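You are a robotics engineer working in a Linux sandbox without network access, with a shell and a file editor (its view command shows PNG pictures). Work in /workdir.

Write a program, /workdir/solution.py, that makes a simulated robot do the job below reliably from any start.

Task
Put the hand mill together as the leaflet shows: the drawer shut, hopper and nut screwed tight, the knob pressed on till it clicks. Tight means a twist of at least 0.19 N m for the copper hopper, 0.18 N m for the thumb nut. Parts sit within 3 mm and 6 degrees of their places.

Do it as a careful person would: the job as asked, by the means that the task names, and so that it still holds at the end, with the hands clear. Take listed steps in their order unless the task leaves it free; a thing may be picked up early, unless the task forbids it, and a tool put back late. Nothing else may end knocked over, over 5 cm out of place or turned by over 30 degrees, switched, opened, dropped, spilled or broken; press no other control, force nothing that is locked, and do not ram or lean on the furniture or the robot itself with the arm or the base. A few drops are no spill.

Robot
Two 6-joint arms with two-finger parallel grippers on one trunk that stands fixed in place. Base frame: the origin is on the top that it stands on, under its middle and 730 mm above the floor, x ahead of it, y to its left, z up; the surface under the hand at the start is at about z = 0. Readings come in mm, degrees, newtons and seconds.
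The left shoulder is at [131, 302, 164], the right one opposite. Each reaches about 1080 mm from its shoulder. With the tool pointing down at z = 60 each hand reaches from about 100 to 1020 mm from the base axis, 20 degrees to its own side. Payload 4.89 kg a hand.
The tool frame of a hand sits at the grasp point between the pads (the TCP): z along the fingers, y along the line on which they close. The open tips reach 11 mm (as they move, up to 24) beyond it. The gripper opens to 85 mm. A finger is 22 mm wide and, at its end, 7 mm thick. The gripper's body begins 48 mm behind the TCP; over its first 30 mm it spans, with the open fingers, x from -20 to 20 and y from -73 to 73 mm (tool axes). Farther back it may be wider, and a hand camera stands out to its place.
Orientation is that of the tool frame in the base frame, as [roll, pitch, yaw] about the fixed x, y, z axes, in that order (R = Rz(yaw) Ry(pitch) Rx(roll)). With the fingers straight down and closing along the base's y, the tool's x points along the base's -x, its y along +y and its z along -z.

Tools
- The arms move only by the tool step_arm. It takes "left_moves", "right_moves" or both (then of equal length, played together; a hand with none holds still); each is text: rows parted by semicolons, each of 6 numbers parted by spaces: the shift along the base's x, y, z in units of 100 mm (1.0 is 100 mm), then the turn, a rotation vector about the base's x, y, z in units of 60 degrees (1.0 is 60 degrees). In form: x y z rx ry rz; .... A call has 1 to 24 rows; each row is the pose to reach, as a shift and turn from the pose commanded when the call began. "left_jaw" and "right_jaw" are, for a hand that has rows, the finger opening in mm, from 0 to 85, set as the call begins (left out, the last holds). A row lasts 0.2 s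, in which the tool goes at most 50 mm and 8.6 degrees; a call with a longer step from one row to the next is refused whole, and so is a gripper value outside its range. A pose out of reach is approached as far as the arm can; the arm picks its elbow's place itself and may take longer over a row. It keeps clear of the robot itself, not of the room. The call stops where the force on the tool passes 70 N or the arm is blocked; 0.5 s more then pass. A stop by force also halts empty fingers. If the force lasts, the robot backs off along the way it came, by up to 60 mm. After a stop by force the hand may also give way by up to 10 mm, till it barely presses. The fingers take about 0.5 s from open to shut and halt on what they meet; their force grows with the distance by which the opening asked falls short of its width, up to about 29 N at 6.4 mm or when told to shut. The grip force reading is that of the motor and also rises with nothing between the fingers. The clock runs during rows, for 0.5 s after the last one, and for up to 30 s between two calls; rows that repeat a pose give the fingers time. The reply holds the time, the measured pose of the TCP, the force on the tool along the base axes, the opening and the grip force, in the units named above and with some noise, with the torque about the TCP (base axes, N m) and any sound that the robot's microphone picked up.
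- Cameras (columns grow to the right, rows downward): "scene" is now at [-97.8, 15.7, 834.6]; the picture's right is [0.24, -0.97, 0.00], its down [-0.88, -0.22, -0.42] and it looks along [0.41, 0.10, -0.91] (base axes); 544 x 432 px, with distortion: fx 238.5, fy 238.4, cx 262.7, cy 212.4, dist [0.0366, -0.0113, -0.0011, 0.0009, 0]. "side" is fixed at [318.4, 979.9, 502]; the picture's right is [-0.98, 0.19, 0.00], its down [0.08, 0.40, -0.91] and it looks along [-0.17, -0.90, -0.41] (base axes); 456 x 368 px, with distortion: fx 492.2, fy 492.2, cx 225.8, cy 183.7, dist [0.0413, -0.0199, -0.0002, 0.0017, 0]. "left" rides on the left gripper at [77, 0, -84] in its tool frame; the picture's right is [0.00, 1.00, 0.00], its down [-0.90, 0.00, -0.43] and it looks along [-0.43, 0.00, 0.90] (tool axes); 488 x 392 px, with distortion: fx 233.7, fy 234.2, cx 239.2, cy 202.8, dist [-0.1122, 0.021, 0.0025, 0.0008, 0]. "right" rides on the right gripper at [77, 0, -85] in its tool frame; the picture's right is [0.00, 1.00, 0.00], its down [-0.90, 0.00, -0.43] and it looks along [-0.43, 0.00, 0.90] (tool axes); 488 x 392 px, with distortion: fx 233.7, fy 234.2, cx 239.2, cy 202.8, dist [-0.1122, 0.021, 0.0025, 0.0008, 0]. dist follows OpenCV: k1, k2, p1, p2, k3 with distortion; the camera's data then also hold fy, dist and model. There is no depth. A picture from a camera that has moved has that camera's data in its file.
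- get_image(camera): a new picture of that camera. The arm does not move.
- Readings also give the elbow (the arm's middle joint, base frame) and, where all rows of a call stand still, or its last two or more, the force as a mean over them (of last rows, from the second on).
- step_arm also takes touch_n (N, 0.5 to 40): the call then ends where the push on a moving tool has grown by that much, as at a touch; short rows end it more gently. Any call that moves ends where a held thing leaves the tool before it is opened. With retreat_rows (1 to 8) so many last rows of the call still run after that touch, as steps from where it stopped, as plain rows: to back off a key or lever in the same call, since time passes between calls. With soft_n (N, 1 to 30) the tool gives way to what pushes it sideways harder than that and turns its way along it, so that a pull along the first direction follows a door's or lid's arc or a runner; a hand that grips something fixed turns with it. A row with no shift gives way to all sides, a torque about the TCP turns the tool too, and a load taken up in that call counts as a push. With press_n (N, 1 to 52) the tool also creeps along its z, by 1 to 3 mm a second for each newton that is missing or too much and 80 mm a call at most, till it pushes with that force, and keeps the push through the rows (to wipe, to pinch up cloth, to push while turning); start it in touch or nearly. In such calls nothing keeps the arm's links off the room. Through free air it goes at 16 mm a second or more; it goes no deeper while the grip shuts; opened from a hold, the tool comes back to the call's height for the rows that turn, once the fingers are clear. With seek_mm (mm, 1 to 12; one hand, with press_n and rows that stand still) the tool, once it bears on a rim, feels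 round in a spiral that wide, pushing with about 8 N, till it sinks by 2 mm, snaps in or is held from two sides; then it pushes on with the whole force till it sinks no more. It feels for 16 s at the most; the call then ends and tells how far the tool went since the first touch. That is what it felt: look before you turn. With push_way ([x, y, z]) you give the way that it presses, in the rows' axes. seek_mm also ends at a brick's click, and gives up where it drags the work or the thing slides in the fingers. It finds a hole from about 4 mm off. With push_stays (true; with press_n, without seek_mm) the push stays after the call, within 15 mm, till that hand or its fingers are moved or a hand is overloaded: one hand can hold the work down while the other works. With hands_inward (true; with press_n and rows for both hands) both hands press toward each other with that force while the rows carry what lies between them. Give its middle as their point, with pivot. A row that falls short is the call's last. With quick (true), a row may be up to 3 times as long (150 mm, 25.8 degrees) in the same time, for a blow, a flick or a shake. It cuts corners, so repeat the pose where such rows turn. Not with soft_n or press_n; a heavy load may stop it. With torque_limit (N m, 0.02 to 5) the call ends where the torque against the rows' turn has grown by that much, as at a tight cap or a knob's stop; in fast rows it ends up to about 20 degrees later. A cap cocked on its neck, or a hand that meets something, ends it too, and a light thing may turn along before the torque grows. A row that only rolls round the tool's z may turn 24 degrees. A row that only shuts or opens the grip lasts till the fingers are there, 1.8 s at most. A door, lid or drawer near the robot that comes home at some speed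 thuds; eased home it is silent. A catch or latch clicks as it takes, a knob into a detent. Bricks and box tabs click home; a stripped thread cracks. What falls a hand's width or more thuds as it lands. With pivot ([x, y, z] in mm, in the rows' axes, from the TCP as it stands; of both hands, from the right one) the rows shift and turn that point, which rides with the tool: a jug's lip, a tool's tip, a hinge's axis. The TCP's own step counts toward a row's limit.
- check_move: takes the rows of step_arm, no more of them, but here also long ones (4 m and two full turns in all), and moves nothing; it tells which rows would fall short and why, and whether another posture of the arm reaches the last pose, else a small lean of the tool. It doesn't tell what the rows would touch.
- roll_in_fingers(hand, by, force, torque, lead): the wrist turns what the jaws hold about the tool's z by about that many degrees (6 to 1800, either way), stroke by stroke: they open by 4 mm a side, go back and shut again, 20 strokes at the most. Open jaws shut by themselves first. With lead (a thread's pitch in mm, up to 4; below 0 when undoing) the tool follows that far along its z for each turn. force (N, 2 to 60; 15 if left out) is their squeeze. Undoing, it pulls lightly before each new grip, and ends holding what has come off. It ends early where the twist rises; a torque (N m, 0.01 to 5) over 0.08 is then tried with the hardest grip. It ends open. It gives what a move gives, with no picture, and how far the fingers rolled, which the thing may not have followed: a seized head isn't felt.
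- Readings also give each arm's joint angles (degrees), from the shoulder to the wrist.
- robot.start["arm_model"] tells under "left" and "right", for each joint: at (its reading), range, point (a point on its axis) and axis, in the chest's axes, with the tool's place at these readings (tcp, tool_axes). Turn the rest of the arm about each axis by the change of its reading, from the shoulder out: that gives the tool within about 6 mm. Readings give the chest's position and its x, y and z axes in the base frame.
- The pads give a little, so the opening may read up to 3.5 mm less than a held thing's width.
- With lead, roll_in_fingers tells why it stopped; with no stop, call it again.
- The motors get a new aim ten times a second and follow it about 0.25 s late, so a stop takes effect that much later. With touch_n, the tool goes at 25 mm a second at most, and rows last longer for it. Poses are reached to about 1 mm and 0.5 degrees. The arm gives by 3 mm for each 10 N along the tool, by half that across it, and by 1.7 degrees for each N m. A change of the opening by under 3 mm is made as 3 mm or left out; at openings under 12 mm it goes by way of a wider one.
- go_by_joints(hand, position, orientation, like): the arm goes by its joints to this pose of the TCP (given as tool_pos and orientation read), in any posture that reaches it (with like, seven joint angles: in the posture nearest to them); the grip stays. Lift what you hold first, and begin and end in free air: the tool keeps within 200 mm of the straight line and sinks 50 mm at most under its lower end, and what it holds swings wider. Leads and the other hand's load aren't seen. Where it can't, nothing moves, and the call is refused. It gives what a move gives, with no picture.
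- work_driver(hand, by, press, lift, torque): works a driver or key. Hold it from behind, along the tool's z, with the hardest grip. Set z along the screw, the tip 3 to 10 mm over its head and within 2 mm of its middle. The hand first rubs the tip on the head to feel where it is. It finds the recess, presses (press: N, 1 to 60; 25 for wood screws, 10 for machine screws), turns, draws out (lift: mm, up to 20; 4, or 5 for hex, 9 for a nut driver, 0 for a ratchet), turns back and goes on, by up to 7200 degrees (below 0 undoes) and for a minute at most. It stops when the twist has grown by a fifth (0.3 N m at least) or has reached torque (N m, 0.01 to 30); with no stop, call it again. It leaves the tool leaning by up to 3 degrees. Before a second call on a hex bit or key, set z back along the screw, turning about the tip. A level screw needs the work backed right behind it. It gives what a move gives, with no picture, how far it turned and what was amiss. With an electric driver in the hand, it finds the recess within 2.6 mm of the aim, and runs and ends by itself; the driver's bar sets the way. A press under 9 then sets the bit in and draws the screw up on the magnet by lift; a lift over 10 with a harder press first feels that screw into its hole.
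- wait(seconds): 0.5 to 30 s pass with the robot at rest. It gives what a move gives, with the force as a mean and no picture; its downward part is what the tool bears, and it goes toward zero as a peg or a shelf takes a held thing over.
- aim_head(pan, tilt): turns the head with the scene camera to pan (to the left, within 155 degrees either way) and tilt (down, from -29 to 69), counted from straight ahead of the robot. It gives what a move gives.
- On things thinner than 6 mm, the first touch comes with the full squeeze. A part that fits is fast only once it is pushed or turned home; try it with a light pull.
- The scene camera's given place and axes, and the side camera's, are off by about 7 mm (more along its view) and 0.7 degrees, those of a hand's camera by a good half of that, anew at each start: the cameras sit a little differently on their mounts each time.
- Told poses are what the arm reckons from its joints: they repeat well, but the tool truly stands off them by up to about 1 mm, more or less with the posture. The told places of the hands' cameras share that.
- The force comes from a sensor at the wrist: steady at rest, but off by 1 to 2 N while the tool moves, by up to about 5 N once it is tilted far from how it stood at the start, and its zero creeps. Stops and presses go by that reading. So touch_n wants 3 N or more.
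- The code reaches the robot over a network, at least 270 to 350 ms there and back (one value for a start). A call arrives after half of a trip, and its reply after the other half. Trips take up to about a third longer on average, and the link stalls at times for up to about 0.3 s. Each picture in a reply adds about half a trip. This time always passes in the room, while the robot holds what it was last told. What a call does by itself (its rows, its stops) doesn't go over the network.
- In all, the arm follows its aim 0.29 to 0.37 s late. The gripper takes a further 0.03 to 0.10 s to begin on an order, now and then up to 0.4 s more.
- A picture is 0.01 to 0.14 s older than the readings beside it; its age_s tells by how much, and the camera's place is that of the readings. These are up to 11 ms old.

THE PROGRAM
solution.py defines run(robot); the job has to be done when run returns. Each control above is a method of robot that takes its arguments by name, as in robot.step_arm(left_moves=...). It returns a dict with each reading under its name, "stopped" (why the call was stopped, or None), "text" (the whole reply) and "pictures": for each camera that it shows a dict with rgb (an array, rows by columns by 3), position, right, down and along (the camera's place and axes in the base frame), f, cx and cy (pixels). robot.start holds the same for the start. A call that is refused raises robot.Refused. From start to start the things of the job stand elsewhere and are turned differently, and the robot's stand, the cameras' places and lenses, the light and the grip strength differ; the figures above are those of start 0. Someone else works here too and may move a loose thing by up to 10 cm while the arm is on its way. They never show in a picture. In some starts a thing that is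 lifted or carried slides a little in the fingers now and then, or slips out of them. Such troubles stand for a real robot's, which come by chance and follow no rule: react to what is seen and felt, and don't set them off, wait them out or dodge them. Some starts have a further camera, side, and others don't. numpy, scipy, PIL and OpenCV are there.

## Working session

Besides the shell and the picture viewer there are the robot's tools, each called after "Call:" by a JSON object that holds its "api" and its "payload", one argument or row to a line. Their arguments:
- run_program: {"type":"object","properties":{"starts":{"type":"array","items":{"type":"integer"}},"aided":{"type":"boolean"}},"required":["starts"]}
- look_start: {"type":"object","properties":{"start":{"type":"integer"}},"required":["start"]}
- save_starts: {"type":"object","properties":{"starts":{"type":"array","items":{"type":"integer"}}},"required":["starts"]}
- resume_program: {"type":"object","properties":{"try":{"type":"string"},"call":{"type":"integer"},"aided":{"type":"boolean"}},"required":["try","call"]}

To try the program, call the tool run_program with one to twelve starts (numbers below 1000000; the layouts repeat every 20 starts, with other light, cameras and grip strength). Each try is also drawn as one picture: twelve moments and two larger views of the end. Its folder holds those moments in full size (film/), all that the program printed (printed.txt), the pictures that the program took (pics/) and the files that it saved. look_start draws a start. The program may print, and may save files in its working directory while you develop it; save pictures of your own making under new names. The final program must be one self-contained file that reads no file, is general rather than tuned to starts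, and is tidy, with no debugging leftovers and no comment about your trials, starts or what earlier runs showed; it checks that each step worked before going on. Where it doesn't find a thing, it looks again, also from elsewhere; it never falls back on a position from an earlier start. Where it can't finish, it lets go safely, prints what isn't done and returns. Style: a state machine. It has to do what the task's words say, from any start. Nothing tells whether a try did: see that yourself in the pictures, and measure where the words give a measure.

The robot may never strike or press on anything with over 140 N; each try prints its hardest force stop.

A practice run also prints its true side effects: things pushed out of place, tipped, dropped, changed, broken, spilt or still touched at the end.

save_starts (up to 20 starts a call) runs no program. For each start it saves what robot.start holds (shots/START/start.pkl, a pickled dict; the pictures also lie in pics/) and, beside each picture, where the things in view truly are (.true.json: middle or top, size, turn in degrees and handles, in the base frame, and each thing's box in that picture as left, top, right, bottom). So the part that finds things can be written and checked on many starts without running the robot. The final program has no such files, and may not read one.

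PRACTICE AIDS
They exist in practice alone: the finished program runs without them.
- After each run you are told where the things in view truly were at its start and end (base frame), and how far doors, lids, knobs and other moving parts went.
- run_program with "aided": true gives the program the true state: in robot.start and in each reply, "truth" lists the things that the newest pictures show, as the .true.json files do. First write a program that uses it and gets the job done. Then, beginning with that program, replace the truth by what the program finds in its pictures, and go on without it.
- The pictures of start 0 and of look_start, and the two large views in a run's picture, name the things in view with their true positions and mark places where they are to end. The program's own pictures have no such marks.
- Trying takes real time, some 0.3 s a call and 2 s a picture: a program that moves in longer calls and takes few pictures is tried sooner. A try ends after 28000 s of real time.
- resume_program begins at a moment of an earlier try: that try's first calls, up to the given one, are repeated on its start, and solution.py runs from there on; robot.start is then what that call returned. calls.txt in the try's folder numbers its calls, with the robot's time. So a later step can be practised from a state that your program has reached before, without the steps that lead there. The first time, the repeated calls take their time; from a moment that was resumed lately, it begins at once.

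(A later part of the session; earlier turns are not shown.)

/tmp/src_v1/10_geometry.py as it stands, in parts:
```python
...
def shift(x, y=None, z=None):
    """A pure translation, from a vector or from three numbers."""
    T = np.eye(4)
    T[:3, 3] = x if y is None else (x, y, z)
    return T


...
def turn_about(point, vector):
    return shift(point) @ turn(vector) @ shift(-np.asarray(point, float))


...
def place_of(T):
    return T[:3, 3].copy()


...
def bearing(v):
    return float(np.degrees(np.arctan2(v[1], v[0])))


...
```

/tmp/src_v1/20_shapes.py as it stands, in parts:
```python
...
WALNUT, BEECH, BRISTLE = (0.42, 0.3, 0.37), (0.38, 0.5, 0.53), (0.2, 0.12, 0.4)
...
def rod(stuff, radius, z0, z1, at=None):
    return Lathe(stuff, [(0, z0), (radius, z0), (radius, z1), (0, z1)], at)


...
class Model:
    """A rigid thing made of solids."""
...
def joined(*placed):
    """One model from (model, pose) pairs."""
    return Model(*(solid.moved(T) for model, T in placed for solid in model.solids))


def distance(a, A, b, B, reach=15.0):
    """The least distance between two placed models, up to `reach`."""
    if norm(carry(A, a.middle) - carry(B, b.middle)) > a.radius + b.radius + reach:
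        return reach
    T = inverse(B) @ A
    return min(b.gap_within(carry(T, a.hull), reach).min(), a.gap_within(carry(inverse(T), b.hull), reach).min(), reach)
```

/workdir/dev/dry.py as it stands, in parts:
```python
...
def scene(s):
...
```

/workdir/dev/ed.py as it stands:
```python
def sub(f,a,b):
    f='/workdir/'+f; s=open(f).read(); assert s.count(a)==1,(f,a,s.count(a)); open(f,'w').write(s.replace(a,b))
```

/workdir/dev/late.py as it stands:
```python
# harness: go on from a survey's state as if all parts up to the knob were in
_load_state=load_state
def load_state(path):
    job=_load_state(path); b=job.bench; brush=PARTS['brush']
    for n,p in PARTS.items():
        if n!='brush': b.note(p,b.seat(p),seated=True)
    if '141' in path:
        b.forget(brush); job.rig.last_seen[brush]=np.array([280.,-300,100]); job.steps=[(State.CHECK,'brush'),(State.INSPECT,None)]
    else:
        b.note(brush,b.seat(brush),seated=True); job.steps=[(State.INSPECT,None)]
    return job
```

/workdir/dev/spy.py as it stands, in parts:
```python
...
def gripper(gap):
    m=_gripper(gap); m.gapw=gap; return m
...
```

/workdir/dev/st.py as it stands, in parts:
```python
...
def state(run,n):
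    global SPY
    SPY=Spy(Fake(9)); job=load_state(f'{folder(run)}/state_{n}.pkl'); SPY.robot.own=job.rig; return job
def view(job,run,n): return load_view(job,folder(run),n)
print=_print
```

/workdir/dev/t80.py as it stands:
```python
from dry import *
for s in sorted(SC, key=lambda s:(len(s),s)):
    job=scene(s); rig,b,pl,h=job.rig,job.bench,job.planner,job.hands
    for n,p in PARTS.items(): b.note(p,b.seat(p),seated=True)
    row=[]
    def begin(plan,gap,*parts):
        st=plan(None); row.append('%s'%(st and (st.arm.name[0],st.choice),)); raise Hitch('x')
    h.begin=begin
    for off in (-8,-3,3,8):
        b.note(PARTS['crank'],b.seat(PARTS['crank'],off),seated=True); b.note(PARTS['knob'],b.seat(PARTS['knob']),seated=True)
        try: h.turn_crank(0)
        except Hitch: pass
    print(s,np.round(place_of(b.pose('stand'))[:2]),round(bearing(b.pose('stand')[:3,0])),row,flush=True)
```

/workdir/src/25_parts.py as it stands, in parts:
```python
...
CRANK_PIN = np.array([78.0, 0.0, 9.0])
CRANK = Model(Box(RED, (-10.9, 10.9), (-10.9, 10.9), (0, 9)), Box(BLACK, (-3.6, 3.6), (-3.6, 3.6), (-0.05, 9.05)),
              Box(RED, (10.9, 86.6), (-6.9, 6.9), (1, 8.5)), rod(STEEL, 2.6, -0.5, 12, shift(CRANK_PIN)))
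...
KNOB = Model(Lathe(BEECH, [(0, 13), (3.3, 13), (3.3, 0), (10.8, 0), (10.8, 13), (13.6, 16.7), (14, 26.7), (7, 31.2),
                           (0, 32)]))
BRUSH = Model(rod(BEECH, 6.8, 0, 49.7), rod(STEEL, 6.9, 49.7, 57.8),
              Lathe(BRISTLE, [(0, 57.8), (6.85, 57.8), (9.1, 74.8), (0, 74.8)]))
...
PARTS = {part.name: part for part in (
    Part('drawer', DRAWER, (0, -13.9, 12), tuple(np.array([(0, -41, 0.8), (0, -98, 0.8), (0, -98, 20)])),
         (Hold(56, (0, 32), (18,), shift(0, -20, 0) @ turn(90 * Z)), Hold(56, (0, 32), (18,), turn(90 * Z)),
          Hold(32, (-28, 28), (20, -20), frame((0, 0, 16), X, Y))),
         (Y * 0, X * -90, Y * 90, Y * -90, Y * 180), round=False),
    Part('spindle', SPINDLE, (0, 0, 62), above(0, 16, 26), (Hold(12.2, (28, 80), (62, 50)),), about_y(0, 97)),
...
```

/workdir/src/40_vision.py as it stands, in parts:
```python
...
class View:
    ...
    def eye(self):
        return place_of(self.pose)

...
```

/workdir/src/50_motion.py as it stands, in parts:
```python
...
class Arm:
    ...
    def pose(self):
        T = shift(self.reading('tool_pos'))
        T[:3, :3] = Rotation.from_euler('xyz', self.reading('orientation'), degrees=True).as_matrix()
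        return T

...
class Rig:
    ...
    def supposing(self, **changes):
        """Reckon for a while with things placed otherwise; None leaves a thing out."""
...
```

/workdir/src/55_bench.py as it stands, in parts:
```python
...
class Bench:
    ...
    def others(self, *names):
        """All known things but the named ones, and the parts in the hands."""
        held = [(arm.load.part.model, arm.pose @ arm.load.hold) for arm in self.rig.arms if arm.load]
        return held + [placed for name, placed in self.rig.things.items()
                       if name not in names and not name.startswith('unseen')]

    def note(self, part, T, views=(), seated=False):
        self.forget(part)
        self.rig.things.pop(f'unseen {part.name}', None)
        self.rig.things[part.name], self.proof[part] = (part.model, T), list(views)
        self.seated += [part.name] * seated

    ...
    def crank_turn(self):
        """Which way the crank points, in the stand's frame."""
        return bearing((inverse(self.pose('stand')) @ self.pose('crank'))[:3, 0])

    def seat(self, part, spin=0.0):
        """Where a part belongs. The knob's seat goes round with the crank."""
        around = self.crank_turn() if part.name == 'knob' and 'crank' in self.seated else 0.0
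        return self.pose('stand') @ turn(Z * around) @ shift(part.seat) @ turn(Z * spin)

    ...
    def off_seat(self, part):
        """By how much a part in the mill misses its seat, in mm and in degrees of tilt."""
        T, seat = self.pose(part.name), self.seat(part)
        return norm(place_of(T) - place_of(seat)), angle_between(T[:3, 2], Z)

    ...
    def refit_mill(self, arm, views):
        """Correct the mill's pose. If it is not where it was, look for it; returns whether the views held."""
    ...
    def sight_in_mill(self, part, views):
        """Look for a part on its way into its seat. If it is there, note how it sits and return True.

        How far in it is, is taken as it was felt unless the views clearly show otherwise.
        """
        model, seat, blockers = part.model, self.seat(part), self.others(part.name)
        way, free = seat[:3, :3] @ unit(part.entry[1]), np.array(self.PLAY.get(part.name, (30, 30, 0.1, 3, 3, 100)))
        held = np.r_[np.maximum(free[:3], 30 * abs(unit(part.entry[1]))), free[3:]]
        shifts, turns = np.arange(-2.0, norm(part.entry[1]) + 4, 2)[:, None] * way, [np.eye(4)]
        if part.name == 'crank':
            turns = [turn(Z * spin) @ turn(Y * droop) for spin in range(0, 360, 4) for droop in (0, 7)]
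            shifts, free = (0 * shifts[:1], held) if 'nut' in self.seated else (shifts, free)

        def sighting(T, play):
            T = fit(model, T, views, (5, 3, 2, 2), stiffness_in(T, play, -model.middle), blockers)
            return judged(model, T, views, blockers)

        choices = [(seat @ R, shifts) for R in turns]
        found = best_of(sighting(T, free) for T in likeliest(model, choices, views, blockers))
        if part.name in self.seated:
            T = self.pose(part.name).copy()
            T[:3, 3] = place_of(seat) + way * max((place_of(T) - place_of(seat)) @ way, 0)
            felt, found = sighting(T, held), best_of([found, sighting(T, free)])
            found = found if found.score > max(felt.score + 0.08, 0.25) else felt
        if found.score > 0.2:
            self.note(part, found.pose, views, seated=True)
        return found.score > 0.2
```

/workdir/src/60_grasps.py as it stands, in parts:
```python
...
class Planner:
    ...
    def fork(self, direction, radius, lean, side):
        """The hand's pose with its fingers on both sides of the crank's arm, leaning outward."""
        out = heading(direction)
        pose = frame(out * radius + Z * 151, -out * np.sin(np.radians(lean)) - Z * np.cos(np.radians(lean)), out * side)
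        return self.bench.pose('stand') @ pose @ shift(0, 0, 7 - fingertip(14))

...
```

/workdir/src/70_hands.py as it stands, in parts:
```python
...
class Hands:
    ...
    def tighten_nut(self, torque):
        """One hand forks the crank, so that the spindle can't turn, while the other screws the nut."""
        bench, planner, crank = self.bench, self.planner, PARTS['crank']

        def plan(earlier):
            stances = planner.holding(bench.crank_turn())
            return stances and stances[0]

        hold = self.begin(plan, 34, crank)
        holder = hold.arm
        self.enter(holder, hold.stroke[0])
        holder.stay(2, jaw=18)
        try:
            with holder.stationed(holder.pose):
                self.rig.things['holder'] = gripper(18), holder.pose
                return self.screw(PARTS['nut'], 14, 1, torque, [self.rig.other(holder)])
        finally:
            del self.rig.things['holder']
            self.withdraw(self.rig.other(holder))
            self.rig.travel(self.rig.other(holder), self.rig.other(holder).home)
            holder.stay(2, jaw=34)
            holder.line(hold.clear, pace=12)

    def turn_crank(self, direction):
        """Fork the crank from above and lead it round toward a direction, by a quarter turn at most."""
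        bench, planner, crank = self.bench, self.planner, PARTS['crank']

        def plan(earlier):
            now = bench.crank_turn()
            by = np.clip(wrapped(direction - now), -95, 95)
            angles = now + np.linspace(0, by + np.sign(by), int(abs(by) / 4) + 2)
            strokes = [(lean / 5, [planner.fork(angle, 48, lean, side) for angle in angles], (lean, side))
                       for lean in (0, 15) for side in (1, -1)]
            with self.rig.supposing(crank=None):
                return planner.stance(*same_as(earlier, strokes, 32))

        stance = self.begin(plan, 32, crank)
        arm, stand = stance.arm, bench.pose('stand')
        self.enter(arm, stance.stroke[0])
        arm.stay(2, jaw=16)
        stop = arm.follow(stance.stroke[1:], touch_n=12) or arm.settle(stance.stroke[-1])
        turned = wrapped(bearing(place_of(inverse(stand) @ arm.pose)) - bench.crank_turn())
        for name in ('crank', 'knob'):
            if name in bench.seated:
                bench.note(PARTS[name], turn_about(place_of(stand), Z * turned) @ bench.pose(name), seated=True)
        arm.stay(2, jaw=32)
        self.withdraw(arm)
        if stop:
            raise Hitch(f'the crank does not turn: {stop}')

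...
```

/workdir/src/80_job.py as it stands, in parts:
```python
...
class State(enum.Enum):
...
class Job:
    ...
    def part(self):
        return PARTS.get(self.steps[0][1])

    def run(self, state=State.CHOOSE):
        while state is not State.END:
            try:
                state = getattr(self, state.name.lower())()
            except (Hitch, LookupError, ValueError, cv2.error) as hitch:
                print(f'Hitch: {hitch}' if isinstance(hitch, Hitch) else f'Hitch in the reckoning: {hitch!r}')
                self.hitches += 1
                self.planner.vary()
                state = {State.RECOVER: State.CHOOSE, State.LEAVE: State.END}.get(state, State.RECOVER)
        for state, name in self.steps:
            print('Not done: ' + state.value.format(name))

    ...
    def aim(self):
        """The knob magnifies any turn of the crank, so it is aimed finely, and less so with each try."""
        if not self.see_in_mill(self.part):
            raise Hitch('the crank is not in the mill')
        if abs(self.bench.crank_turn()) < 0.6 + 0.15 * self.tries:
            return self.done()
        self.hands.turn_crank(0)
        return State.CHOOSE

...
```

```bash
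cd /workdir; cat src/40_vision.py; grep -n "def joined" -A14 src/20_shapes.py; grep -n "def likeliest" -A25 src/45_search.py
```

```text
# ======================================================================================
# Vision: models are laid over pictures and moved until their edges meet the pictures'.
# ======================================================================================

class View:
    """A picture from a hand's camera.

    `mount` is a correction of the camera's place on the hand that all its pictures share; `screens`
    are the (model, pose) pairs that stood in its sight when it was taken; `cast` is by how much its
    colours are too warm, which is taken out of all but white.
    """

    def __init__(self, picture, hand, mount, screens, cast=0.0):
        curves = [np.interp(range(256), (0, 210, 255), (0, 210 * gain, 255)) for gain in (1 - cast, 1, 1 + cast)]
        self.raw = cv2.LUT(np.array(picture['rgb'], np.uint8), np.uint8(np.rint(np.dstack(curves))))
        self.height, self.width = self.raw.shape[:2]
        self.focal = np.array([picture['f'], picture.get('fy', picture['f'])])
        self.centre = np.array([picture['cx'], picture['cy']])
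        self.lens = np.array(picture.get('dist', np.zeros(5)), float)
        self.hand, self.mount, self.screens = hand, mount, screens

    @functools.lru_cache(20)
    def blurred(self, width):
        return cv2.GaussianBlur(np.float32(self.raw), (0, 0), np.hypot(0.5, 0.4 * width))

    @property
    def rgb(self):
        return self.blurred(0)

    @property
    def pose(self):
        return self.hand @ CAMERA @ self.mount

    @property
    def eye(self):
        return place_of(self.pose)

    def pixels(self, local):
        """Pixels of points given in the camera's own frame."""
        k1, k2, p1, p2, k3 = self.lens
        depth = np.maximum(local[..., 2], 1e-3)
        x, y = np.clip(local[..., 0] / depth, -2, 2), np.clip(local[..., 1] / depth, -2, 2)
        r2 = x * x + y * y
        scale = 1 + r2 * (k1 + r2 * (k2 + r2 * k3))
        scale = np.where(r2 > 3.5, 10, scale)
        bent = np.stack([x * scale + 2 * p1 * x * y + p2 * (r2 + 2 * x * x),
                         y * scale + 2 * p2 * x * y + p1 * (r2 + 2 * y * y)], -1)
        return bent * self.focal + self.centre

    def project(self, points):
        return self.pixels(carry(inverse(self.pose), points))

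    def rays(self, pixels):
        K = np.array([[self.focal[0], 0, self.centre[0]], [0, self.focal[1], self.centre[1]], [0, 0, 1]])
        flat = cv2.undistortPointsIter(np.float64(pixels).reshape(-1, 1, 2), K, self.lens, None, None, (3, 20, 1e-6))
        return unit(np.insert(flat.reshape(-1, 2), 2, 1, axis=1)) @ self.pose[:3, :3].T

    def shows(self, pixels, border=2):
        return ((pixels >= border) & (pixels < (self.width - 1 - border, self.height - 1 - border))).all(-1)

    def unblocked(self, points, blockers):
        """Which points the robot and the (model, pose) pairs in `blockers` leave in sight."""
        sight = points - self.eye
        return depths_to(self.screens + list(blockers), self.eye, unit(sight)) > np.linalg.norm(sight, axis=1) - 1


def depths_to(things, eye, rays):
    """How far each ray goes before it meets one of the (model, pose) pairs."""
    depths = np.full(len(rays), np.inf)
    for model, T in things:
        middle = carry(T, model.middle) - eye
        near = np.flatnonzero(middle @ middle - (rays @ middle) ** 2 < model.radius ** 2)
        if len(near):
            depths[near] = np.minimum(depths[near], model.cast(carry(inverse(T), eye), rays[near] @ T[:3, :3])[0])
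    return depths


def sample(image, pixels):
    pixels = np.float32(pixels)
    return cv2.remap(image, pixels[..., 0], pixels[..., 1], cv2.INTER_LINEAR, borderMode=cv2.BORDER_REPLICATE)


def warmth_of(rgb):
    return (rgb[..., 0] - rgb[..., 2]) / (rgb[..., 0] + rgb[..., 2] + 16)


def likeness(rgb, stuff):
    """From 0 to 1: how well colours suit a material."""
    warmth, yellowness = warmth_of(rgb), (rgb[..., 1] - rgb[..., 2]) / (rgb[..., 0] + rgb[..., 2] + 16)
    return np.exp(-0.5 * (((warmth - stuff[..., 0]) / 0.17) ** 2 + ((yellowness - warmth * stuff[..., 2]) / 0.05) ** 2))


def steepness(change):
    """The size of a change of colour, with more weight on hue than on light."""
    return np.sqrt(change.mean(-1) ** 2 + (change[..., 0] - change[..., 2]) ** 2
                   + 4 * (change[..., 1] - change[..., ::2].mean(-1)) ** 2)


class Trace:
    """The visible edges of a model at a pose in one view."""

    def __init__(self, view, model, T, blockers=(), fineness=30):
        self.view = view
        pixel = norm(carry(T, model.middle) - view.eye) / view.focal[0]
        spacing = float(np.sqrt(2) ** np.round(2 * np.log2(max(2.2 * pixel, model.radius / fineness))))
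        found = model.contour(carry(inverse(T), view.eye), spacing)
        points = carry(T, found[0])
        keep = view.shows(view.project(points)) & view.unblocked(points, blockers)
        self.points, self.tangents, self.across, self.weight, self.inside, self.outside = (a[keep] for a in found)

    def image(self, T):
        """Per edge point: its pixel, and the directions along the edge and out of it."""
        view, L = self.view, inverse(self.view.pose) @ T
        pixels = view.pixels(carry(L, self.points))
        along = unit(view.pixels(carry(L, self.points + 0.1 * self.tangents)) - pixels)
        outward = view.pixels(carry(L, self.points + 0.1 * self.across)) - pixels
        normals = along[:, ::-1] * (1, -1)
        return pixels, along, normals * np.where((outward * normals).sum(1) < 0, -1, 1)[:, None]

    def matches(self, T, reach):
        """Per edge point: pixel, outward normal, offset of the picture's edge along it, and its merit."""
        view = self.view
        pixels, along, normals = self.image(T)
        steps = np.arange(-reach - 1.5, reach + 1.6, 0.5)
        lines = pixels[:, None] + steps[:, None] * normals[:, None]
        rgb = sum(sample(view.rgb, lines + side * along[:, None]) for side in (-1, 0, 1)) / 3

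        slope = steepness(rgb[:, :-2] - rgb[:, 2:])
        left, middle, right = slope[:, 1:-3], slope[:, 2:-2], slope[:, 3:-1]
        inner, outer, steps = rgb[:, :-6], rgb[:, 6:], steps[3:-3]
        strength = middle / ((inner + outer).mean(2) / 2 + 25)
        merit = strength / (strength + EDGE_HALF) * ((middle >= left) & (middle > right))
        merit *= self.agreement(inner, outer) * (view.shows(lines[:, :-6], 1) & view.shows(lines[:, 6:], 1))

        rows = np.arange(len(pixels))
        best = (merit * np.exp(-0.5 * (steps / reach) ** 2)).argmax(1)
        a, b, c = left[rows, best], middle[rows, best], right[rows, best]
        offset = steps[best] + 0.5 * np.clip(0.5 * (c - a) / np.maximum(2 * b - a - c, 1e-9), -0.5, 0.5)
        return pixels, normals, offset, merit[rows, best]

    def agreement(self, inner, outer):
        """How well the colours on the two sides of an edge suit the materials expected there."""
        warmer, lighter = (self.inside - self.outside).T[:2, :, None]
        plain = abs(warmer) > 0.05 + 0.4 * np.maximum(self.inside, self.outside)[:, :1]
        by_warmth = (warmth_of(inner) - warmth_of(outer)) * np.sign(warmer) / (0.03 + 0.15 * abs(warmer))
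        by_light = np.where((inner - outer).sum(2) * lighter > 0, 1, 0.3)
        return np.where(plain, np.clip(by_warmth, 0.1, 1), np.where(abs(lighter) > 0.27, by_light, 1))


EDGE_HALF = 0.05  # the edge strength that counts as half an edge


def small_move(x):
    return shift(x[:3]) @ turn(x[3:])


def fit(model, T, views, reaches=(6, 4, 3, 2, 2), stiffness=None, blockers=(), mount=None, marks=None):
    """Move a model until its edges lie on the pictures' edges; returns the pose.

    `stiffness` (6 x 6) holds the pose near T: shifts of the model's middle, then turns, in base
    axes. If the views' `mount` is given, it is refined too, in place; `marks` is then a model of
    something on the hand that shows in all of them.
    """
    start, size = T, 6 if mount is None else 12
    prior = np.eye(size) * 0.02
    prior[:6, :6] = np.eye(6) * 1e-3 if stiffness is None else stiffness
    for reach in reaches:
        traces = [t for t in (Trace(v, model, T, blockers) for v in views) if len(t.points) > 5]
        fixed = [Trace(v, marks, v.hand) for v in views] if marks else []
        for _ in range(2 if traces else 0):
            middle = carry(T, model.middle)
            rows = [edge_rows(t, T, reach, middle) for t in traces] + [edge_rows(t, t.view.hand, reach) for t in fixed]
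            J, wanted, trust = map(np.concatenate, zip(*rows))
            J, x = J[:, :size], np.zeros(size)
            off = np.r_[middle - carry(start, model.middle), turn_vector(T @ inverse(start)), x[6:]]
            for scale in (reach, reach / 2, reach / 4):
                w = trust / (1 + ((wanted - J @ x) / scale) ** 2) ** 2
                x = np.linalg.solve(J.T @ (J * w[:, None]) + prior, J.T @ (w * wanted) - prior @ off)
            T = shift(middle) @ small_move(x[:6]) @ shift(-middle) @ T
            if mount is not None:
                mount[:] = mount @ small_move(x[6:])
    return T


def edge_rows(trace, T, reach, middle=None):
    """Per edge point: how it moves along its normal with each unknown, how far it should, and the trust in that.

    The unknowns are the model's move about its middle, if it has one, and the camera's move.
    """
    view, camera = trace.view, trace.view.pose
    pixels, normals, offset, merit = trace.matches(T, reach)
    points = carry(T, trace.points)
    local = carry(inverse(camera), points)
    slope = np.column_stack([((view.pixels(local + 0.01 * e) - pixels) * normals).sum(1) * 100 for e in (X, Y, Z)])
    pull = slope @ camera[:3, :3].T
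    own = np.zeros((len(points), 6))
    if middle is not None:
        own = np.hstack([pull, np.radians(np.cross(points - middle, pull))])
    return np.hstack([own, -slope, -np.radians(np.cross(local, slope))]), offset, merit ** 2 * trace.weight


def edge_score(model, T, views, blockers=(), credit=None):
    """From 0 to 1: how much of the model's visible edges the pictures show where they should be.

    `credit` gives, for a view, how much an edge counts at each pixel.
    """
    got = total = 0.0
    for view in views:
        trace = Trace(view, model, T, blockers)
        if len(trace.points) > 5:
            pixels, normals, offset, merit = trace.matches(T, 2)
            found, soft = (pixels + normals * offset[:, None])[:, None], view.blurred(2)
            across, along = (steepness(sample(soft, found + step) - sample(soft, found - step))[:, 0]
                             for step in (0.7 * normals[:, None], 0.7 * normals[:, None, ::-1] * (1, -1)))
            merit = merit ** 2 / (merit ** 2 + (0.4 * (1 - merit)) ** 2)
            merit *= (across / np.hypot(across, along + 1e-6)) ** 6
            if credit:
                merit *= sample(credit(view), found)[:, 0]
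            got += trace.weight @ (merit * np.exp(-0.5 * (offset / 1.2) ** 2))
            total += trace.weight.sum()
    return got / (total + 5)


def colour_score(model, T, views, blockers=()):
    """From 0 to 1: how much of the model's visible surface shows the colour of its material, or glare on metal."""
    found = []
    for view in views:
        eye = carry(inverse(T), view.eye)
        across = frame(model.middle, model.middle - eye, X)
        grid = np.linspace(-model.radius, model.radius, 24)
        rays = unit(carry(across, [(x, y, 0) for x in grid for y in grid]) - eye)
        depths, solids = model.cast(eye, rays)
        met = solids >= 0
        points = carry(T, eye + rays[met] * depths[met, None])
        pixels = view.project(points)
        seen = view.shows(pixels) & view.unblocked(points, blockers)
        if seen.any():
            rgb = sample(view.rgb, pixels[None, seen])[0]
            glare = np.interp(rgb[:, 0], (215, 240), (0, 0.6)) * (model.main_stuff in METALS)
            found.append(np.maximum(likeness(rgb, model.stuffs[solids[met][seen]]), glare))
    return float(np.concatenate(found).mean()) if found else 0.0


def colour_cast(board, view):
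    """By how much the board at this pose looks warmer than it is, where it is neither dark nor glaring."""
    spots = carry(board, [(x, y, BOARD_TOP) for x in range(-120, 121, 10) for y in range(-300, 301, 10)])
    pixels = view.project(spots)
    rgb = sample(view.rgb, pixels[None])[0]
    lit = view.shows(pixels) & view.unblocked(spots, ()) & (rgb.min(1) > 60) & (rgb.max(1) < 248)
    return float(np.clip(np.median(warmth_of(rgb[lit])) - BOARD_WARMTH, -0.11, 0.11)) if lit.sum() > 150 else 0.0


def hole_score(model, T, views):
    """From 0 to 1: how well the pictures agree that the model's underside has a dark hole and its top has none."""
    votes = [0.5]
    spots = np.array([0 * Z] + [8 * heading(a) for a in range(0, 360, 30)])
    for view, (level, facing) in itertools.product(views, ((0, -1), (model.high[2], 1))):
        points = carry(T, spots + Z * level)
        if angle_between(T[:3, 2] * facing, view.eye - points[0]) < 50 and view.unblocked(points[:1], ())[0]:
            light = sample(view.rgb, view.project(points)[None])[0, :, 0]
            dark = np.clip((0.85 - light[0] / (np.percentile(light[1:], 25) + 1)) / 0.25, 0, 1)
            votes += [dark if facing < 0 else 1 - dark] * 3
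    return float(np.mean(votes))


def rib_score(model, T, views, blockers):
    """From 0 to 1: how well the pictures agree that the hopper's wall is ribbed near its top rather than its foot."""
    angles, votes = np.arange(0, 360, 2), [0.5] * 20
    outward = np.array([heading(angle) for angle in angles])

    def ripple(view, level):
        """All round the wall, how plainly ribs show at this level; nan where it is out of sight."""
        points = carry(T, outward * model.high[0] + Z * (level + np.linspace(-6, 6, 9))[:, None, None])
        pixels, facing = view.project(points), (unit(view.eye - points[4]) @ T[:3, :3] * outward).sum(1) > 0.25
        seen = facing & view.shows(pixels).all(0) & view.unblocked(points[4], blockers)
        light = np.log(sample(view.rgb, pixels)[..., 0] + 20).mean(0)
        waves = (light - ndimage.gaussian_filter1d(light, 2, mode='wrap')) * np.exp(1j * RIBS * np.radians(angles))
        return np.where(ndimage.minimum_filter1d(seen, 9, mode='wrap'),
                        abs(ndimage.gaussian_filter1d(waves, 4, mode='wrap')), np.nan)

    for view in views:
        more = ripple(view, RIB_LEVEL) - ripple(view, model.high[2] - RIB_LEVEL)
        votes += list(more[np.isfinite(more)] > 0)
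    return float(np.mean(votes))
200:def joined(*placed):
201-    """One model from (model, pose) pairs."""
202-    return Model(*(solid.moved(T) for model, T in placed for solid in model.solids))
203-
204-
205-def distance(a, A, b, B, reach=15.0):
206-    """The least distance between two placed models, up to `reach`."""
207-    if norm(carry(A, a.middle) - carry(B, b.middle)) > a.radius + b.radius + reach:
208-        return reach
209-    T = inverse(B) @ A
210-    return min(b.gap_within(carry(T, a.hull), reach).min(), a.gap_within(carry(inverse(T), b.hull), reach).min(), reach)
113:def likeliest(model, choices, views, blockers, keep=2):
114-    """The poses of a model that suit the views best. Each choice is a pose with shifts to try."""
115-    rough = []
116-    for T, shifts in choices if views else ():
117-        scores = sweep(model, T, shifts, views, blockers)
118-        rough.append(Sighting(shift(shifts[scores.argmax()]) @ T, scores.max()))
119-    return [sighting.pose for sighting in sorted(rough, key=lambda sighting: -sighting.score)[:keep]]
120-
121-
122-def scan(model, choices, views, blockers=(), stiffness=None, keep=2):
123-    """The likeliest poses of a model, fitted to the views."""
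124-    for T in likeliest(model, choices, views, blockers, keep):
125-        pixel = norm(carry(T, model.middle) - views[0].eye) / views[0].focal[0]
126-        first = round(np.clip(1.2 * grain_of(model) / pixel, 4, 14))
127-        yield fit(model, T, views, (first, (first + 3) // 2, 2, 2), stiffness, blockers)
128-
129-
130-def scan_upright(model, yaws, place, reach, views, ground, blockers=()):
131-    """The best sighting of a big thing that stands on the ground."""
132-    choices = [ground.spread(model, turn(Z * yaw), place, reach) for yaw in yaws]
133-    return best_of(judged(model, T, views, blockers) for T in scan(model, choices, views, (), UPRIGHT, keep=3))
134-
135-
136-def turns_of(part, rest):
137-    """Turns near enough to every way in which a part can lie in this rest."""
138-    count = 1 if part.round and norm(rest) % 180 == 0 else round(min(part.model.radius * 0.7, 36))
```

```bash
cd /workdir; for f in runs/0{55,59,62,68}_*/printed.txt; do n=$(grep -c "not to be seen" $f); [ $n -gt 0 ] && echo $f $n; done; cat runs/067_start158/log.txt | cut -c1-200 | tail -50
```

```text
runs/055_start102/printed.txt 1
runs/055_start108/printed.txt 7
runs/055_start113/printed.txt 2
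runs/059_start122/printed.txt 1
runs/059_start126/printed.txt 1
runs/059_start130/printed.txt 1
runs/059_start135/printed.txt 1
runs/062_start141/printed.txt 1
runs/068_start165/printed.txt 1
runs/068_start171/printed.txt 22
runs/068_start172/printed.txt 2
runs/068_start175/printed.txt 1
    #0 note drawer [297.8, -100.0, 41.4] seated off 0.0
    #0 note spindle [315.0, -100.0, 129.0] seated off 0.0
    #0 note ring [315.0, -100.0, 91.7] seated off 0.0
    #0 note hopper [315.0, -100.0, 109.7] seated off 0.0
    #0 note lid [315.0, -100.0, 142.9] seated off 0.0
    #0 note collar [315.0, -100.0, 158.9] seated off 0.0
    #0 note crank [315.1, -137.8, 174.0] seated off 0.0
    #0 note nut [315.0, -100.0, 180.7] seated off 0.0
    #0 note knob [315.1, -178.0, 188.1] seated off 0.0
    #0 note brush [285.1, -166.0, 61.4] seated off 0.0
[INSPECT None] #63 t 1272 cpu 1
    #69 mill right True [314.6, -100.2] -90.2 err [0.6, -0.1, -0.2] tilt 0/0 yaw -0.2 sc 0.71
    #69 note drawer [297.3, -100.5, 41.3] seated off 0.4 err [1.3, 0.5, -0.7] tilt 0/0 yaw -0.1 sc 0.51 0.49 0.51
    #69 note hopper [314.6, -100.1, 109.7] seated off 0.1 err [0.6, -0.1, -0.3] tilt 0/0 sc 0.61 0.62 0.61
    #69 note lid [314.4, -100.1, 142.7] seated off 0.2 err [0.4, -0.1, -0.3] tilt 0/0 sc 0.67 0.67 0.67
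    #69 note crank [315.9, -138.1, 173.8] seated off 0.0 err [-0.1, -1.1, -0.2] tilt 0/0 yaw -0.1 sc 0.48 0.48 0.48
    #69 note nut [314.5, -100.0, 180.6] seated off 0.2 err [0.5, -1.0, -0.4] tilt 0/0 sc 0.54 0.54 0.54
    #69 note knob [317.0, -177.7, 188.2] seated off 0.5 err [-0.0, -0.7, 0.2] tilt 0/0 sc 0.42 0.41 0.43
    #69 note brush [283.8, -166.2, 61.4] seated off 0.1 err [0.8, -0.2, -1.6] tilt 1/0 sc 0.49 0.49 0.49
Done: look the mill over
[AIM crank] #69 t 1287 cpu 6
    #70 mill right True [314.6, -99.7] -90.5 err [0.6, 0.4, -0.2] tilt 0/0 yaw -0.5 sc 0.71
    #70 note crank [315.6, -137.7, 173.5] seated off 0.0 err [-0.4, -0.7, -0.5] tilt 1/0 yaw -0.6 sc 0.64 0.66 0.66
    #72 mill right True [314.3, -100.2] -90.3 err [0.3, -0.1, -0.2] tilt 0/0 yaw -0.3 sc 0.67
    #72 note crank [317.2, -138.1, 173.5] seated off 0.0 err [1.2, -1.1, -0.5] tilt 1/0 yaw 2.3 sc 0.19 0.21 0.21
    #82 note crank [313.1, -138.2, 173.5] seated off 0.0
    #82 note knob [308.3, -177.5, 188.2] seated off 3.6
[AIM crank] #84 t 1318 cpu 8
    #85 mill right True [314.4, -99.8] -90.2 err [0.4, 0.3, -0.2] tilt 0/0 yaw -0.2 sc 0.68
    #85 NOT in mill crank sc 0.04 0.19 0.19
    #92 mill right True [314.5, -100.3] -90.3 err [0.5, -0.2, -0.2] tilt 0/0 yaw -0.3 sc 0.70
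    #92 note crank [314.1, -138.3, 173.5] seated off 0.0 err [0.1, -0.3, -0.5] tilt 1/0 yaw 0.4 sc 0.51 0.51 0.51
Done: turn the crank to its place
[LEAVE ] #92 t 1337 cpu 11
END #94 t 1345 cpu 11
```

```bash
cd /workdir/dev; export OMP_NUM_THREADS=1 OPENBLAS_NUM_THREADS=1; cat st.py ed.py; ls ../runs/067_start158 | tr '\n' ' '; python3 - <<'E'
from ed import sub
sub('src/70_hands.py', """        bench, planner, crank = self.bench, self.planner, PARTS['crank']

        def plan(earlier):
            now = bench.crank_turn()
""", """        bench, planner, crank = self.bench, self.planner, PARTS['crank']
        turning = [name for name in ('crank', 'knob') if name in bench.seated]

        def plan(earlier):
            now = bench.crank_turn()
""")
sub('src/70_hands.py', """            strokes = [(lean / 5, [planner.fork(angle, 48, lean, side) for angle in angles], (lean, side))
                       for lean in (0, 15) for side in (1, -1)]
            with self.rig.supposing(crank=None):
""", """            radius, leans = (44, (0, -15)) if 'knob' in turning else (48, (0, 15))   # so as to be clear of the knob
            strokes = [(abs(lean) / 5, [planner.fork(angle, radius, lean, side) for angle in angles], (lean, side))
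                       for lean in leans for side in (1, -1)]
            with self.rig.supposing(**dict.fromkeys(turning)):
""")
sub('src/70_hands.py', """        for name in ('crank', 'knob'):
            if name in bench.seated:
                bench.note(PARTS[name], turn_about(place_of(stand), Z * turned) @ bench.pose(name), seated=True)
""", """        for name in turning:
            bench.note(PARTS[name], turn_about(place_of(stand), Z * turned) @ bench.pose(name), seated=True)
""")
E
sed -i 's/for off in (-8,-3,3,8)/for off in (-60,-8,3,25)/' t80.py; timeout 500 python3 t80.py; python3 - <<'E'
from dry import *
job=scene('start14'); pl,b=job.planner,job.bench
for r,lean in ((48,0),(44,0),(44,-15),(44,15)):
    print(r,lean,[[round(distance(gripper(g),pl.fork(0,r,lean,s),p.model,b.seat(p)),1) for g in (16,32)] for s in (1,-1) for p in (PARTS['knob'],PARTS['nut'],PARTS['lid'])])
E
```

```text
# offline access to pickled states:  from st import *; job=state(run,n)
from fake import *
exec(compile(open('/workdir/dev/spy.py').read(),'spy','exec'))
def folder(run): return glob.glob(f"/workdir/runs/{run:03d}_*")[0] if isinstance(run,int) else "/workdir/runs/0"+run.replace("/","_start")
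def state(run,n):
    global SPY
    SPY=Spy(Fake(9)); job=load_state(f'{folder(run)}/state_{n}.pkl'); SPY.robot.own=job.rig; return job
def view(job,run,n): return load_view(job,folder(run),n)
print=_print
def sub(f,a,b):
    f='/workdir/'+f; s=open(f).read(); assert s.count(a)==1,(f,a,s.count(a)); open(f,'w').write(s.replace(a,b))
calls.txt film film.png log.txt pics printed.txt solution.py state_63.pkl state_69.pkl state_84.pkl state_92.pkl view_65.pkl view_67.pkl view_69.pkl view_70.pkl view_72.pkl view_85.pkl view_88.pkl view_90.pkl view_92.pkl start1 [364. -51.] -90 ["('r', (0, 1))", "('r', (0, 1))", "('r', (0, 1))", "('r', (0, 1))"]
start12 [311. -24.] -90 ["('r', (0, 1))", "('r', (0, 1))", "('r', (0, 1))", "('r', (0, 1))"]
start14 [267. -49.] -90 ["('r', (0, 1))", "('r', (0, 1))", "('r', (0, 1))", "('r', (0, 1))"]
start15 [213.  50.] 104 ["('l', (0, 1))", "('l', (0, 1))", "('l', (0, 1))", "('l', (0, 1))"]
start20 [311. 101.] -91 ["('l', (0, -1))", "('l', (0, -1))", "('l', (0, -1))", "('l', (0, -1))"]
start21 [364. -50.] -90 ["('r', (0, 1))", "('r', (0, 1))", "('r', (0, 1))", "('r', (0, 1))"]
start22 [363. -49.] -90 ["('r', (0, 1))", "('r', (0, 1))", "('r', (0, 1))", "('r', (0, 1))"]
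start23 [316. 100.] -90 ["('l', (0, -1))", "('l', (0, -1))", "('l', (0, -1))", "('l', (0, -1))"]
start24 [359.   6.] -90 ["('r', (0, 1))", "('r', (0, 1))", "('r', (0, 1))", "('r', (0, 1))"]
start25 [265. -50.] -90 ["('r', (0, 1))", "('r', (0, 1))", "('r', (0, 1))", "('r', (0, 1))"]
start26 [366.  49.] -90 ["('r', (0, 1))", "('l', (0, -1))", "('l', (0, -1))", "('l', (0, -1))"]
start27 [265.  52.] -91 ["('r', (0, 1))", "('l', (0, -1))", "('l', (0, -1))", "('l', (0, -1))"]
start28 [286.  24.] -15 ["('l', (0, -1))", "('l', (0, -1))", "('l', (0, -1))", "('l', (0, -1))"]
start29 [315.  50.] -90 ["('r', (0, 1))", "('l', (0, -1))", "('l', (0, -1))", "('l', (0, -1))"]
start30 [407. -72.] -172 ["('r', (0, 1))", "('r', (0, 1))", "('r', (0, 1))", "('r', (0, 1))"]
start31 [408. 100.] -90 ["('l', (0, -1))", "('l', (0, -1))", "('l', (0, -1))", "('l', (0, -1))"]
start33 [316. -50.] -90 ["('r', (0, 1))", "('r', (0, 1))", "('r', (0, 1))", "('r', (0, 1))"]
start36 [329.  82.] -96 ["('l', (0, -1))", "('l', (0, -1))", "('l', (0, -1))", "('l', (0, -1))"]
start37 [391. -15.] -7 ["('r', (0, -1))", "('r', (0, -1))", "('r', (0, -1))", "('r', (0, -1))"]
start38 [ 315. -100.] -90 ["('r', (0, 1))", "('r', (0, 1))", "('r', (0, 1))", "('r', (0, 1))"]
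start39 [396. -12.] -177 ["('l', (0, 1))", "('r', (0, 1))", "('r', (0, 1))", "('r', (0, 1))"]
48 0 [[np.float64(0.2), np.float64(6.6)], [15.0, 15.0], [np.float64(10.3), np.float64(12.9)], [np.float64(0.2), np.float64(6.6)], [15.0, 15.0], [np.float64(10.3), np.float64(12.9)]]
44 0 [[np.float64(3.4), np.float64(8.9)], [15.0, 15.0], [np.float64(6.9), np.float64(9.7)], [np.float64(3.4), np.float64(8.9)], [15.0, 15.0], [np.float64(6.9), np.float64(9.7)]]
44 -15 [[np.float64(11.3), 15.0], [np.float64(7.9), np.float64(13.0)], [np.float64(7.8), np.float64(10.3)], [np.float64(11.3), 15.0], [np.float64(7.9), np.float64(13.0)], [np.float64(7.8), np.float64(10.3)]]
44 15 [[np.float64(-3.1), np.float64(3.1)], [15.0, 15.0], [np.float64(8.4), np.float64(10.9)], [np.float64(-3.1), np.float64(3.1)], [15.0, 15.0], [np.float64(8.4), np.float64(10.9)]]
```

```bash
cd /workdir/dev; export OMP_NUM_THREADS=1 OPENBLAS_NUM_THREADS=1; cat > t81.py <<'E'
from st import *
import copy
for n,true in ((69,None),):
    pass
job=state('67/158',69); b=job.bench
print('stand yaw',bearing(b.pose('stand')[:3,0]),'crank',b.crank_turn())
for stn,vs in ((69,[70]),(69,[72]),(84,[85]),(84,[88]),(84,[90]),(84,[92]),(84,[88,90,92]),(63,[65,67,69])):
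    job=state('67/158',stn); b=job.bench
    if stn==63:
        for n,p in PARTS.items(): b.note(p,b.seat(p),seated=True)
    views=[view(job,'67/158',k) for k in vs]
    b.refit_mill(job.rig.arms[1],views); LAST.clear()
    ok=b.sight_in_mill(PARTS['crank'],views)
    print(stn,vs,ok,'abs yaw %.2f'%bearing(b.pose('crank')[:3,0]),'turn %.2f'%b.crank_turn(),np.round(LAST,2))
E
python3 t81.py; cp -r ../src /tmp/src_before; python3 - <<'E'
from ed import sub
sub('src/25_parts.py', """BRUSH = Model(rod(BEECH, 6.8""", """CRANK_WITH_KNOB = joined((CRANK, np.eye(4)), (KNOB, shift(CRANK_PIN)))
BRUSH = Model(rod(BEECH, 6.8""")
sub('src/55_bench.py', """        model, seat, blockers = part.model, self.seat(part), self.others(part.name)
        way, free =""", """        model, seat, blockers, knob = part.model, self.seat(part), self.others(part.name), PARTS['knob']
        if part.name == 'crank' and 'knob' in self.seated and self.off_seat(knob)[0] < 4:
            model, blockers = CRANK_WITH_KNOB, self.others('crank', 'knob')
        way, free =""")
sub('src/55_bench.py', """            self.note(part, found.pose, views, seated=True)
        return found.score > 0.2""", """            self.note(part, found.pose, views, seated=True)
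            if model is CRANK_WITH_KNOB:
                self.note(knob, self.seat(knob), seated=True)
        return found.score > 0.2""")
E
python3 t81.py
```

```text
stand yaw -90.24798121774663 crank 2.1398458513691283
69 [70] True abs yaw -88.61 turn 1.91 []
69 [72] True abs yaw -85.42 turn 4.86 []
84 [85] False abs yaw -91.77 turn -1.55 []
84 [88] True abs yaw -90.89 turn -0.57 []
84 [90] True abs yaw -90.62 turn -0.08 []
84 [92] True abs yaw -90.76 turn -0.56 []
84 [88, 90, 92] True abs yaw -90.64 turn -0.32 []
63 [65, 67, 69] True abs yaw -88.11 turn 2.14 []
stand yaw -90.24798121774663 crank 2.1398458513691283
69 [70] True abs yaw -88.28 turn 2.23 []
69 [72] True abs yaw -87.89 turn 2.38 []
84 [85] True abs yaw -91.30 turn -1.08 []
84 [88] True abs yaw -91.07 turn -0.76 []
84 [90] True abs yaw -90.73 turn -0.19 []
84 [92] True abs yaw -90.82 turn -0.62 []
84 [88, 90, 92] True abs yaw -90.80 turn -0.48 []
63 [65, 67, 69] True abs yaw -88.22 turn 2.03 []
```

```bash
cd /workdir/dev; export OMP_NUM_THREADS=1 OPENBLAS_NUM_THREADS=1; python3 - <<'E'
from ed import sub
sub('src/80_job.py', """        \"\"\"The knob magnifies any turn of the crank, so it is aimed finely, and less so with each try.\"\"\"""",
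 """        \"\"\"The knob magnifies any turn of the crank, so it is aimed finely, and a little less so with each try.\"\"\"""")
sub('src/80_job.py', "if abs(self.bench.crank_turn()) < 0.6 + 0.15 * self.tries:", "if abs(self.bench.crank_turn()) < min(0.6 + 0.15 * self.tries, 1.8):")
E
grep -n "not to be seen" ../runs/055_start108/printed.txt ../runs/068_start172/printed.txt ../runs/068_start165/printed.txt ../runs/068_start175/printed.txt ../runs/055_start113/printed.txt; cat ../runs/055_start108/printed.txt; for n in 160 161 162 165 170 172 175 176 177 178; do echo "== $n: $(grep -v ^Done ../runs/068_start$n/printed.txt | tr '\n' '|')"; done
```

```text
../runs/055_start108/printed.txt:14:Hitch: not to be seen: nut
../runs/055_start108/printed.txt:15:Hitch: not to be seen: nut
../runs/055_start108/printed.txt:16:Hitch: the nut is not to be seen in the mill
../runs/055_start108/printed.txt:17:Hitch: not to be seen: nut
../runs/055_start108/printed.txt:18:Hitch: not to be seen: nut
../runs/055_start108/printed.txt:19:Hitch: not to be seen: nut
../runs/055_start108/printed.txt:20:Hitch: not to be seen: nut
../runs/068_start172/printed.txt:13:Hitch: the crank is not to be seen in the mill
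../runs/068_start172/printed.txt:14:Hitch: the crank is not to be seen in the mill
../runs/068_start165/printed.txt:18:Hitch: the crank is not to be seen in the mill
../runs/068_start175/printed.txt:16:Hitch: the knob is not to be seen in the mill
../runs/055_start113/printed.txt:14:Hitch: the crank is not to be seen in the mill
../runs/055_start113/printed.txt:15:Hitch: the crank is not to be seen in the mill
Done: find everything
Hitch: the left hand met something: stopped in row 4 (left hand): the force on the tool changed by as much as was asked; the commanded pose now lies on the row's line, as far along as the tool got
Done: put the drawer in
Done: shut the drawer
Done: put the spindle in
Done: put the ring in
Done: put the hopper in
Done: screw the hopper tight
Done: put the lid in
Hitch: the collar slipped out of the fingers
Done: put the collar in
Done: put the crank in
Done: put the nut in
Hitch: not to be seen: nut
Hitch: not to be seen: nut
Hitch: the nut is not to be seen in the mill
Hitch: not to be seen: nut
Hitch: not to be seen: nut
Hitch: not to be seen: nut
Hitch: not to be seen: nut
Done: screw the nut tight on the held crank
Done: turn the crank to its place
Done: put the knob in
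Done: press the knob on till it clicks
Done: put the brush in
The drawer does not sit as it should.
Done: look the mill over
Done: put the drawer in
Done: shut the drawer
== 160: 
== 161: Hitch: the nut slipped out of the fingers|
== 162: Hitch: the fingers did not close on the drawer|Hitch: the ring slipped out of the fingers|Hitch: the knob slipped out of the fingers|
== 165: Hitch: the crank is not to be seen in the mill|
== 170: Hitch: the knob does not go in|
== 172: Hitch: the crank is not to be seen in the mill|Hitch: the crank is not to be seen in the mill|
== 175: Hitch: the hopper slipped out of the fingers|Hitch: the knob is not to be seen in the mill|
== 176: Hitch: the crank slipped out of the fingers|Hitch: the crank slipped out of the fingers|
== 177: 
== 178: Hitch: no hand can take the nut|
```

```bash
cd /workdir/dev; export OMP_NUM_THREADS=1 OPENBLAS_NUM_THREADS=1; python3 - <<'E'
from ed import sub
sub('src/80_job.py', """                self.hitches += 1
""", """                self.hitches += 1
                self.tries += state is State.FIND   # a vain search counts double
""")
E
cd ..; ./go - - "job.steps[0][0] is not State.SURVEY"; tail -3 solution.py; head -3 runs/068_start174/calls.txt
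```

```text
STOP=lambda job: job.steps[0][0] is not State.SURVEY
1 2.6 s step_arm
2 5.0 s step_arm
3 5.3 s get_image
```

Call:
{"api": "resume_program", "payload": {
  "try": "068_start174",
  "call": 1,
  "aided": true
}}

```text
start 174: the program ran to its end; ended at 191 s after 66 calls; force stops 0; side effects: none; picture: runs/069_start174/film.png
truly, at the start (base frame, mm): hand mill stand middle [250.0, -50.0, 50.0], turned -90.0 degrees; spice drawer middle [200.0, 123.0, 30.0], turned 126.0 degrees; cone spindle middle [44.0, -67.0, 10.0], turned 88.0 degrees; grinding ring middle [326.0, 186.0, 24.0], turned -45.0 degrees; hopper lid middle [262.0, -264.0, 21.0], turned -4.0 degrees; setting collar middle [268.0, -365.0, 14.0], turned -167.0 degrees; mill crank middle [397.0, -197.0, 11.0], turned -88.0 degrees; mill brush middle [190.0, -318.0, 51.0], turned -90.0 degrees; copper hopper middle [316.0, 103.0, 42.0], turned -180.0 degrees; thumb nut middle [111.0, -180.0, 15.0], turned 29.0 degrees; crank knob middle [379.0, -310.0, 28.0], turned 37.0 degrees; hand mill leaflet middle [522.0, -296.0, 133.0], turned -92.0 degrees; lunch jar leaflet middle [527.0, 170.0, 133.0], turned -90.0 degrees
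truly, at the end (base frame, mm): hand mill stand middle [250.0, -50.0, 50.0], turned -90.0 degrees; spice drawer middle [200.0, 123.0, 30.0], turned 126.0 degrees; cone spindle middle [44.0, -67.0, 10.0], turned 88.0 degrees; grinding ring middle [326.0, 186.0, 24.0], turned -45.0 degrees; hopper lid middle [262.0, -264.0, 21.0], turned -4.0 degrees; setting collar middle [268.0, -365.0, 14.0], turned -167.0 degrees; mill crank middle [397.0, -197.0, 11.0], turned -88.0 degrees; mill brush middle [190.0, -318.0, 51.0], turned -90.0 degrees; copper hopper middle [316.0, 103.0, 42.0], turned -180.0 degrees; thumb nut middle [111.0, -180.0, 15.0], turned 29.0 degrees; crank knob middle [379.0, -310.0, 28.0], turned 37.0 degrees; blue board middle [250.0, -50.0, 6.0], turned -90.0 degrees; lunch jar leaflet middle [527.0, 170.0, 133.0], turned -90.0 degrees
END #66 t 190 cpu 59
```

```bash
cd /workdir; ls runs/069_start174/state*; EXTRA=dev/late.py ./go 69/174 66; tail -2 runs/068_start174/calls.txt
```

```text
runs/069_start174/state_0.pkl
runs/069_start174/state_66.pkl
RESUME='/workdir/runs/069_start174/state_66.pkl'
884 2068.5 s step_arm
885 2071.6 s step_arm
```

Call:
{"api": "resume_program", "payload": {
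  "try": "068_start174",
  "call": 885,
  "aided": true
}}

```text
start 174: the program ran to its end; ended at 2122 s after 24 calls; force stops 0; side effects: none; picture: runs/070_start174/film.png
truly, at the start (base frame, mm): hand mill stand middle [250.0, -50.0, 50.0], turned -90.0 degrees; spice drawer middle [200.0, 123.0, 30.0], turned 126.0 degrees; cone spindle middle [44.0, -67.0, 10.0], turned 88.0 degrees; grinding ring middle [326.0, 186.0, 24.0], turned -45.0 degrees; hopper lid middle [262.0, -264.0, 21.0], turned -4.0 degrees; setting collar middle [268.0, -365.0, 14.0], turned -167.0 degrees; mill crank middle [397.0, -197.0, 11.0], turned -88.0 degrees; mill brush middle [190.0, -318.0, 51.0], turned -90.0 degrees; copper hopper middle [316.0, 103.0, 42.0], turned -180.0 degrees; thumb nut middle [111.0, -180.0, 15.0], turned 29.0 degrees; crank knob middle [379.0, -310.0, 28.0], turned 37.0 degrees; hand mill leaflet middle [522.0, -296.0, 133.0], turned -92.0 degrees; lunch jar leaflet middle [527.0, 170.0, 133.0], turned -90.0 degrees
truly, at the end (base frame, mm): hand mill stand middle [250.0, -50.0, 50.0], turned -90.0 degrees; spice drawer middle [247.0, -49.0, 42.0], turned -90.0 degrees; cone spindle middle [265.0, -50.0, 129.0], turned 175.0 degrees; grinding ring middle [265.0, -50.0, 92.0], turned -98.0 degrees; hopper lid middle [265.0, -49.0, 143.0], turned 40.0 degrees; setting collar middle [265.0, -49.0, 158.0], turned 95.0 degrees; mill crank middle [265.0, -88.0, 174.0], turned -90.0 degrees; mill brush middle [235.0, -115.0, 63.0], turned 105.0 degrees; copper hopper middle [265.0, -50.0, 110.0], turned 174.0 degrees; thumb nut middle [265.0, -50.0, 181.0], turned -114.0 degrees; crank knob middle [265.0, -128.0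, 189.0], turned -163.0 degrees; hand mill leaflet middle [522.0, -296.0, 133.0], turned -92.0 degrees; lunch jar leaflet middle [527.0, 170.0, 133.0], turned -90.0 degrees
END #90 t 2122 cpu 10
```

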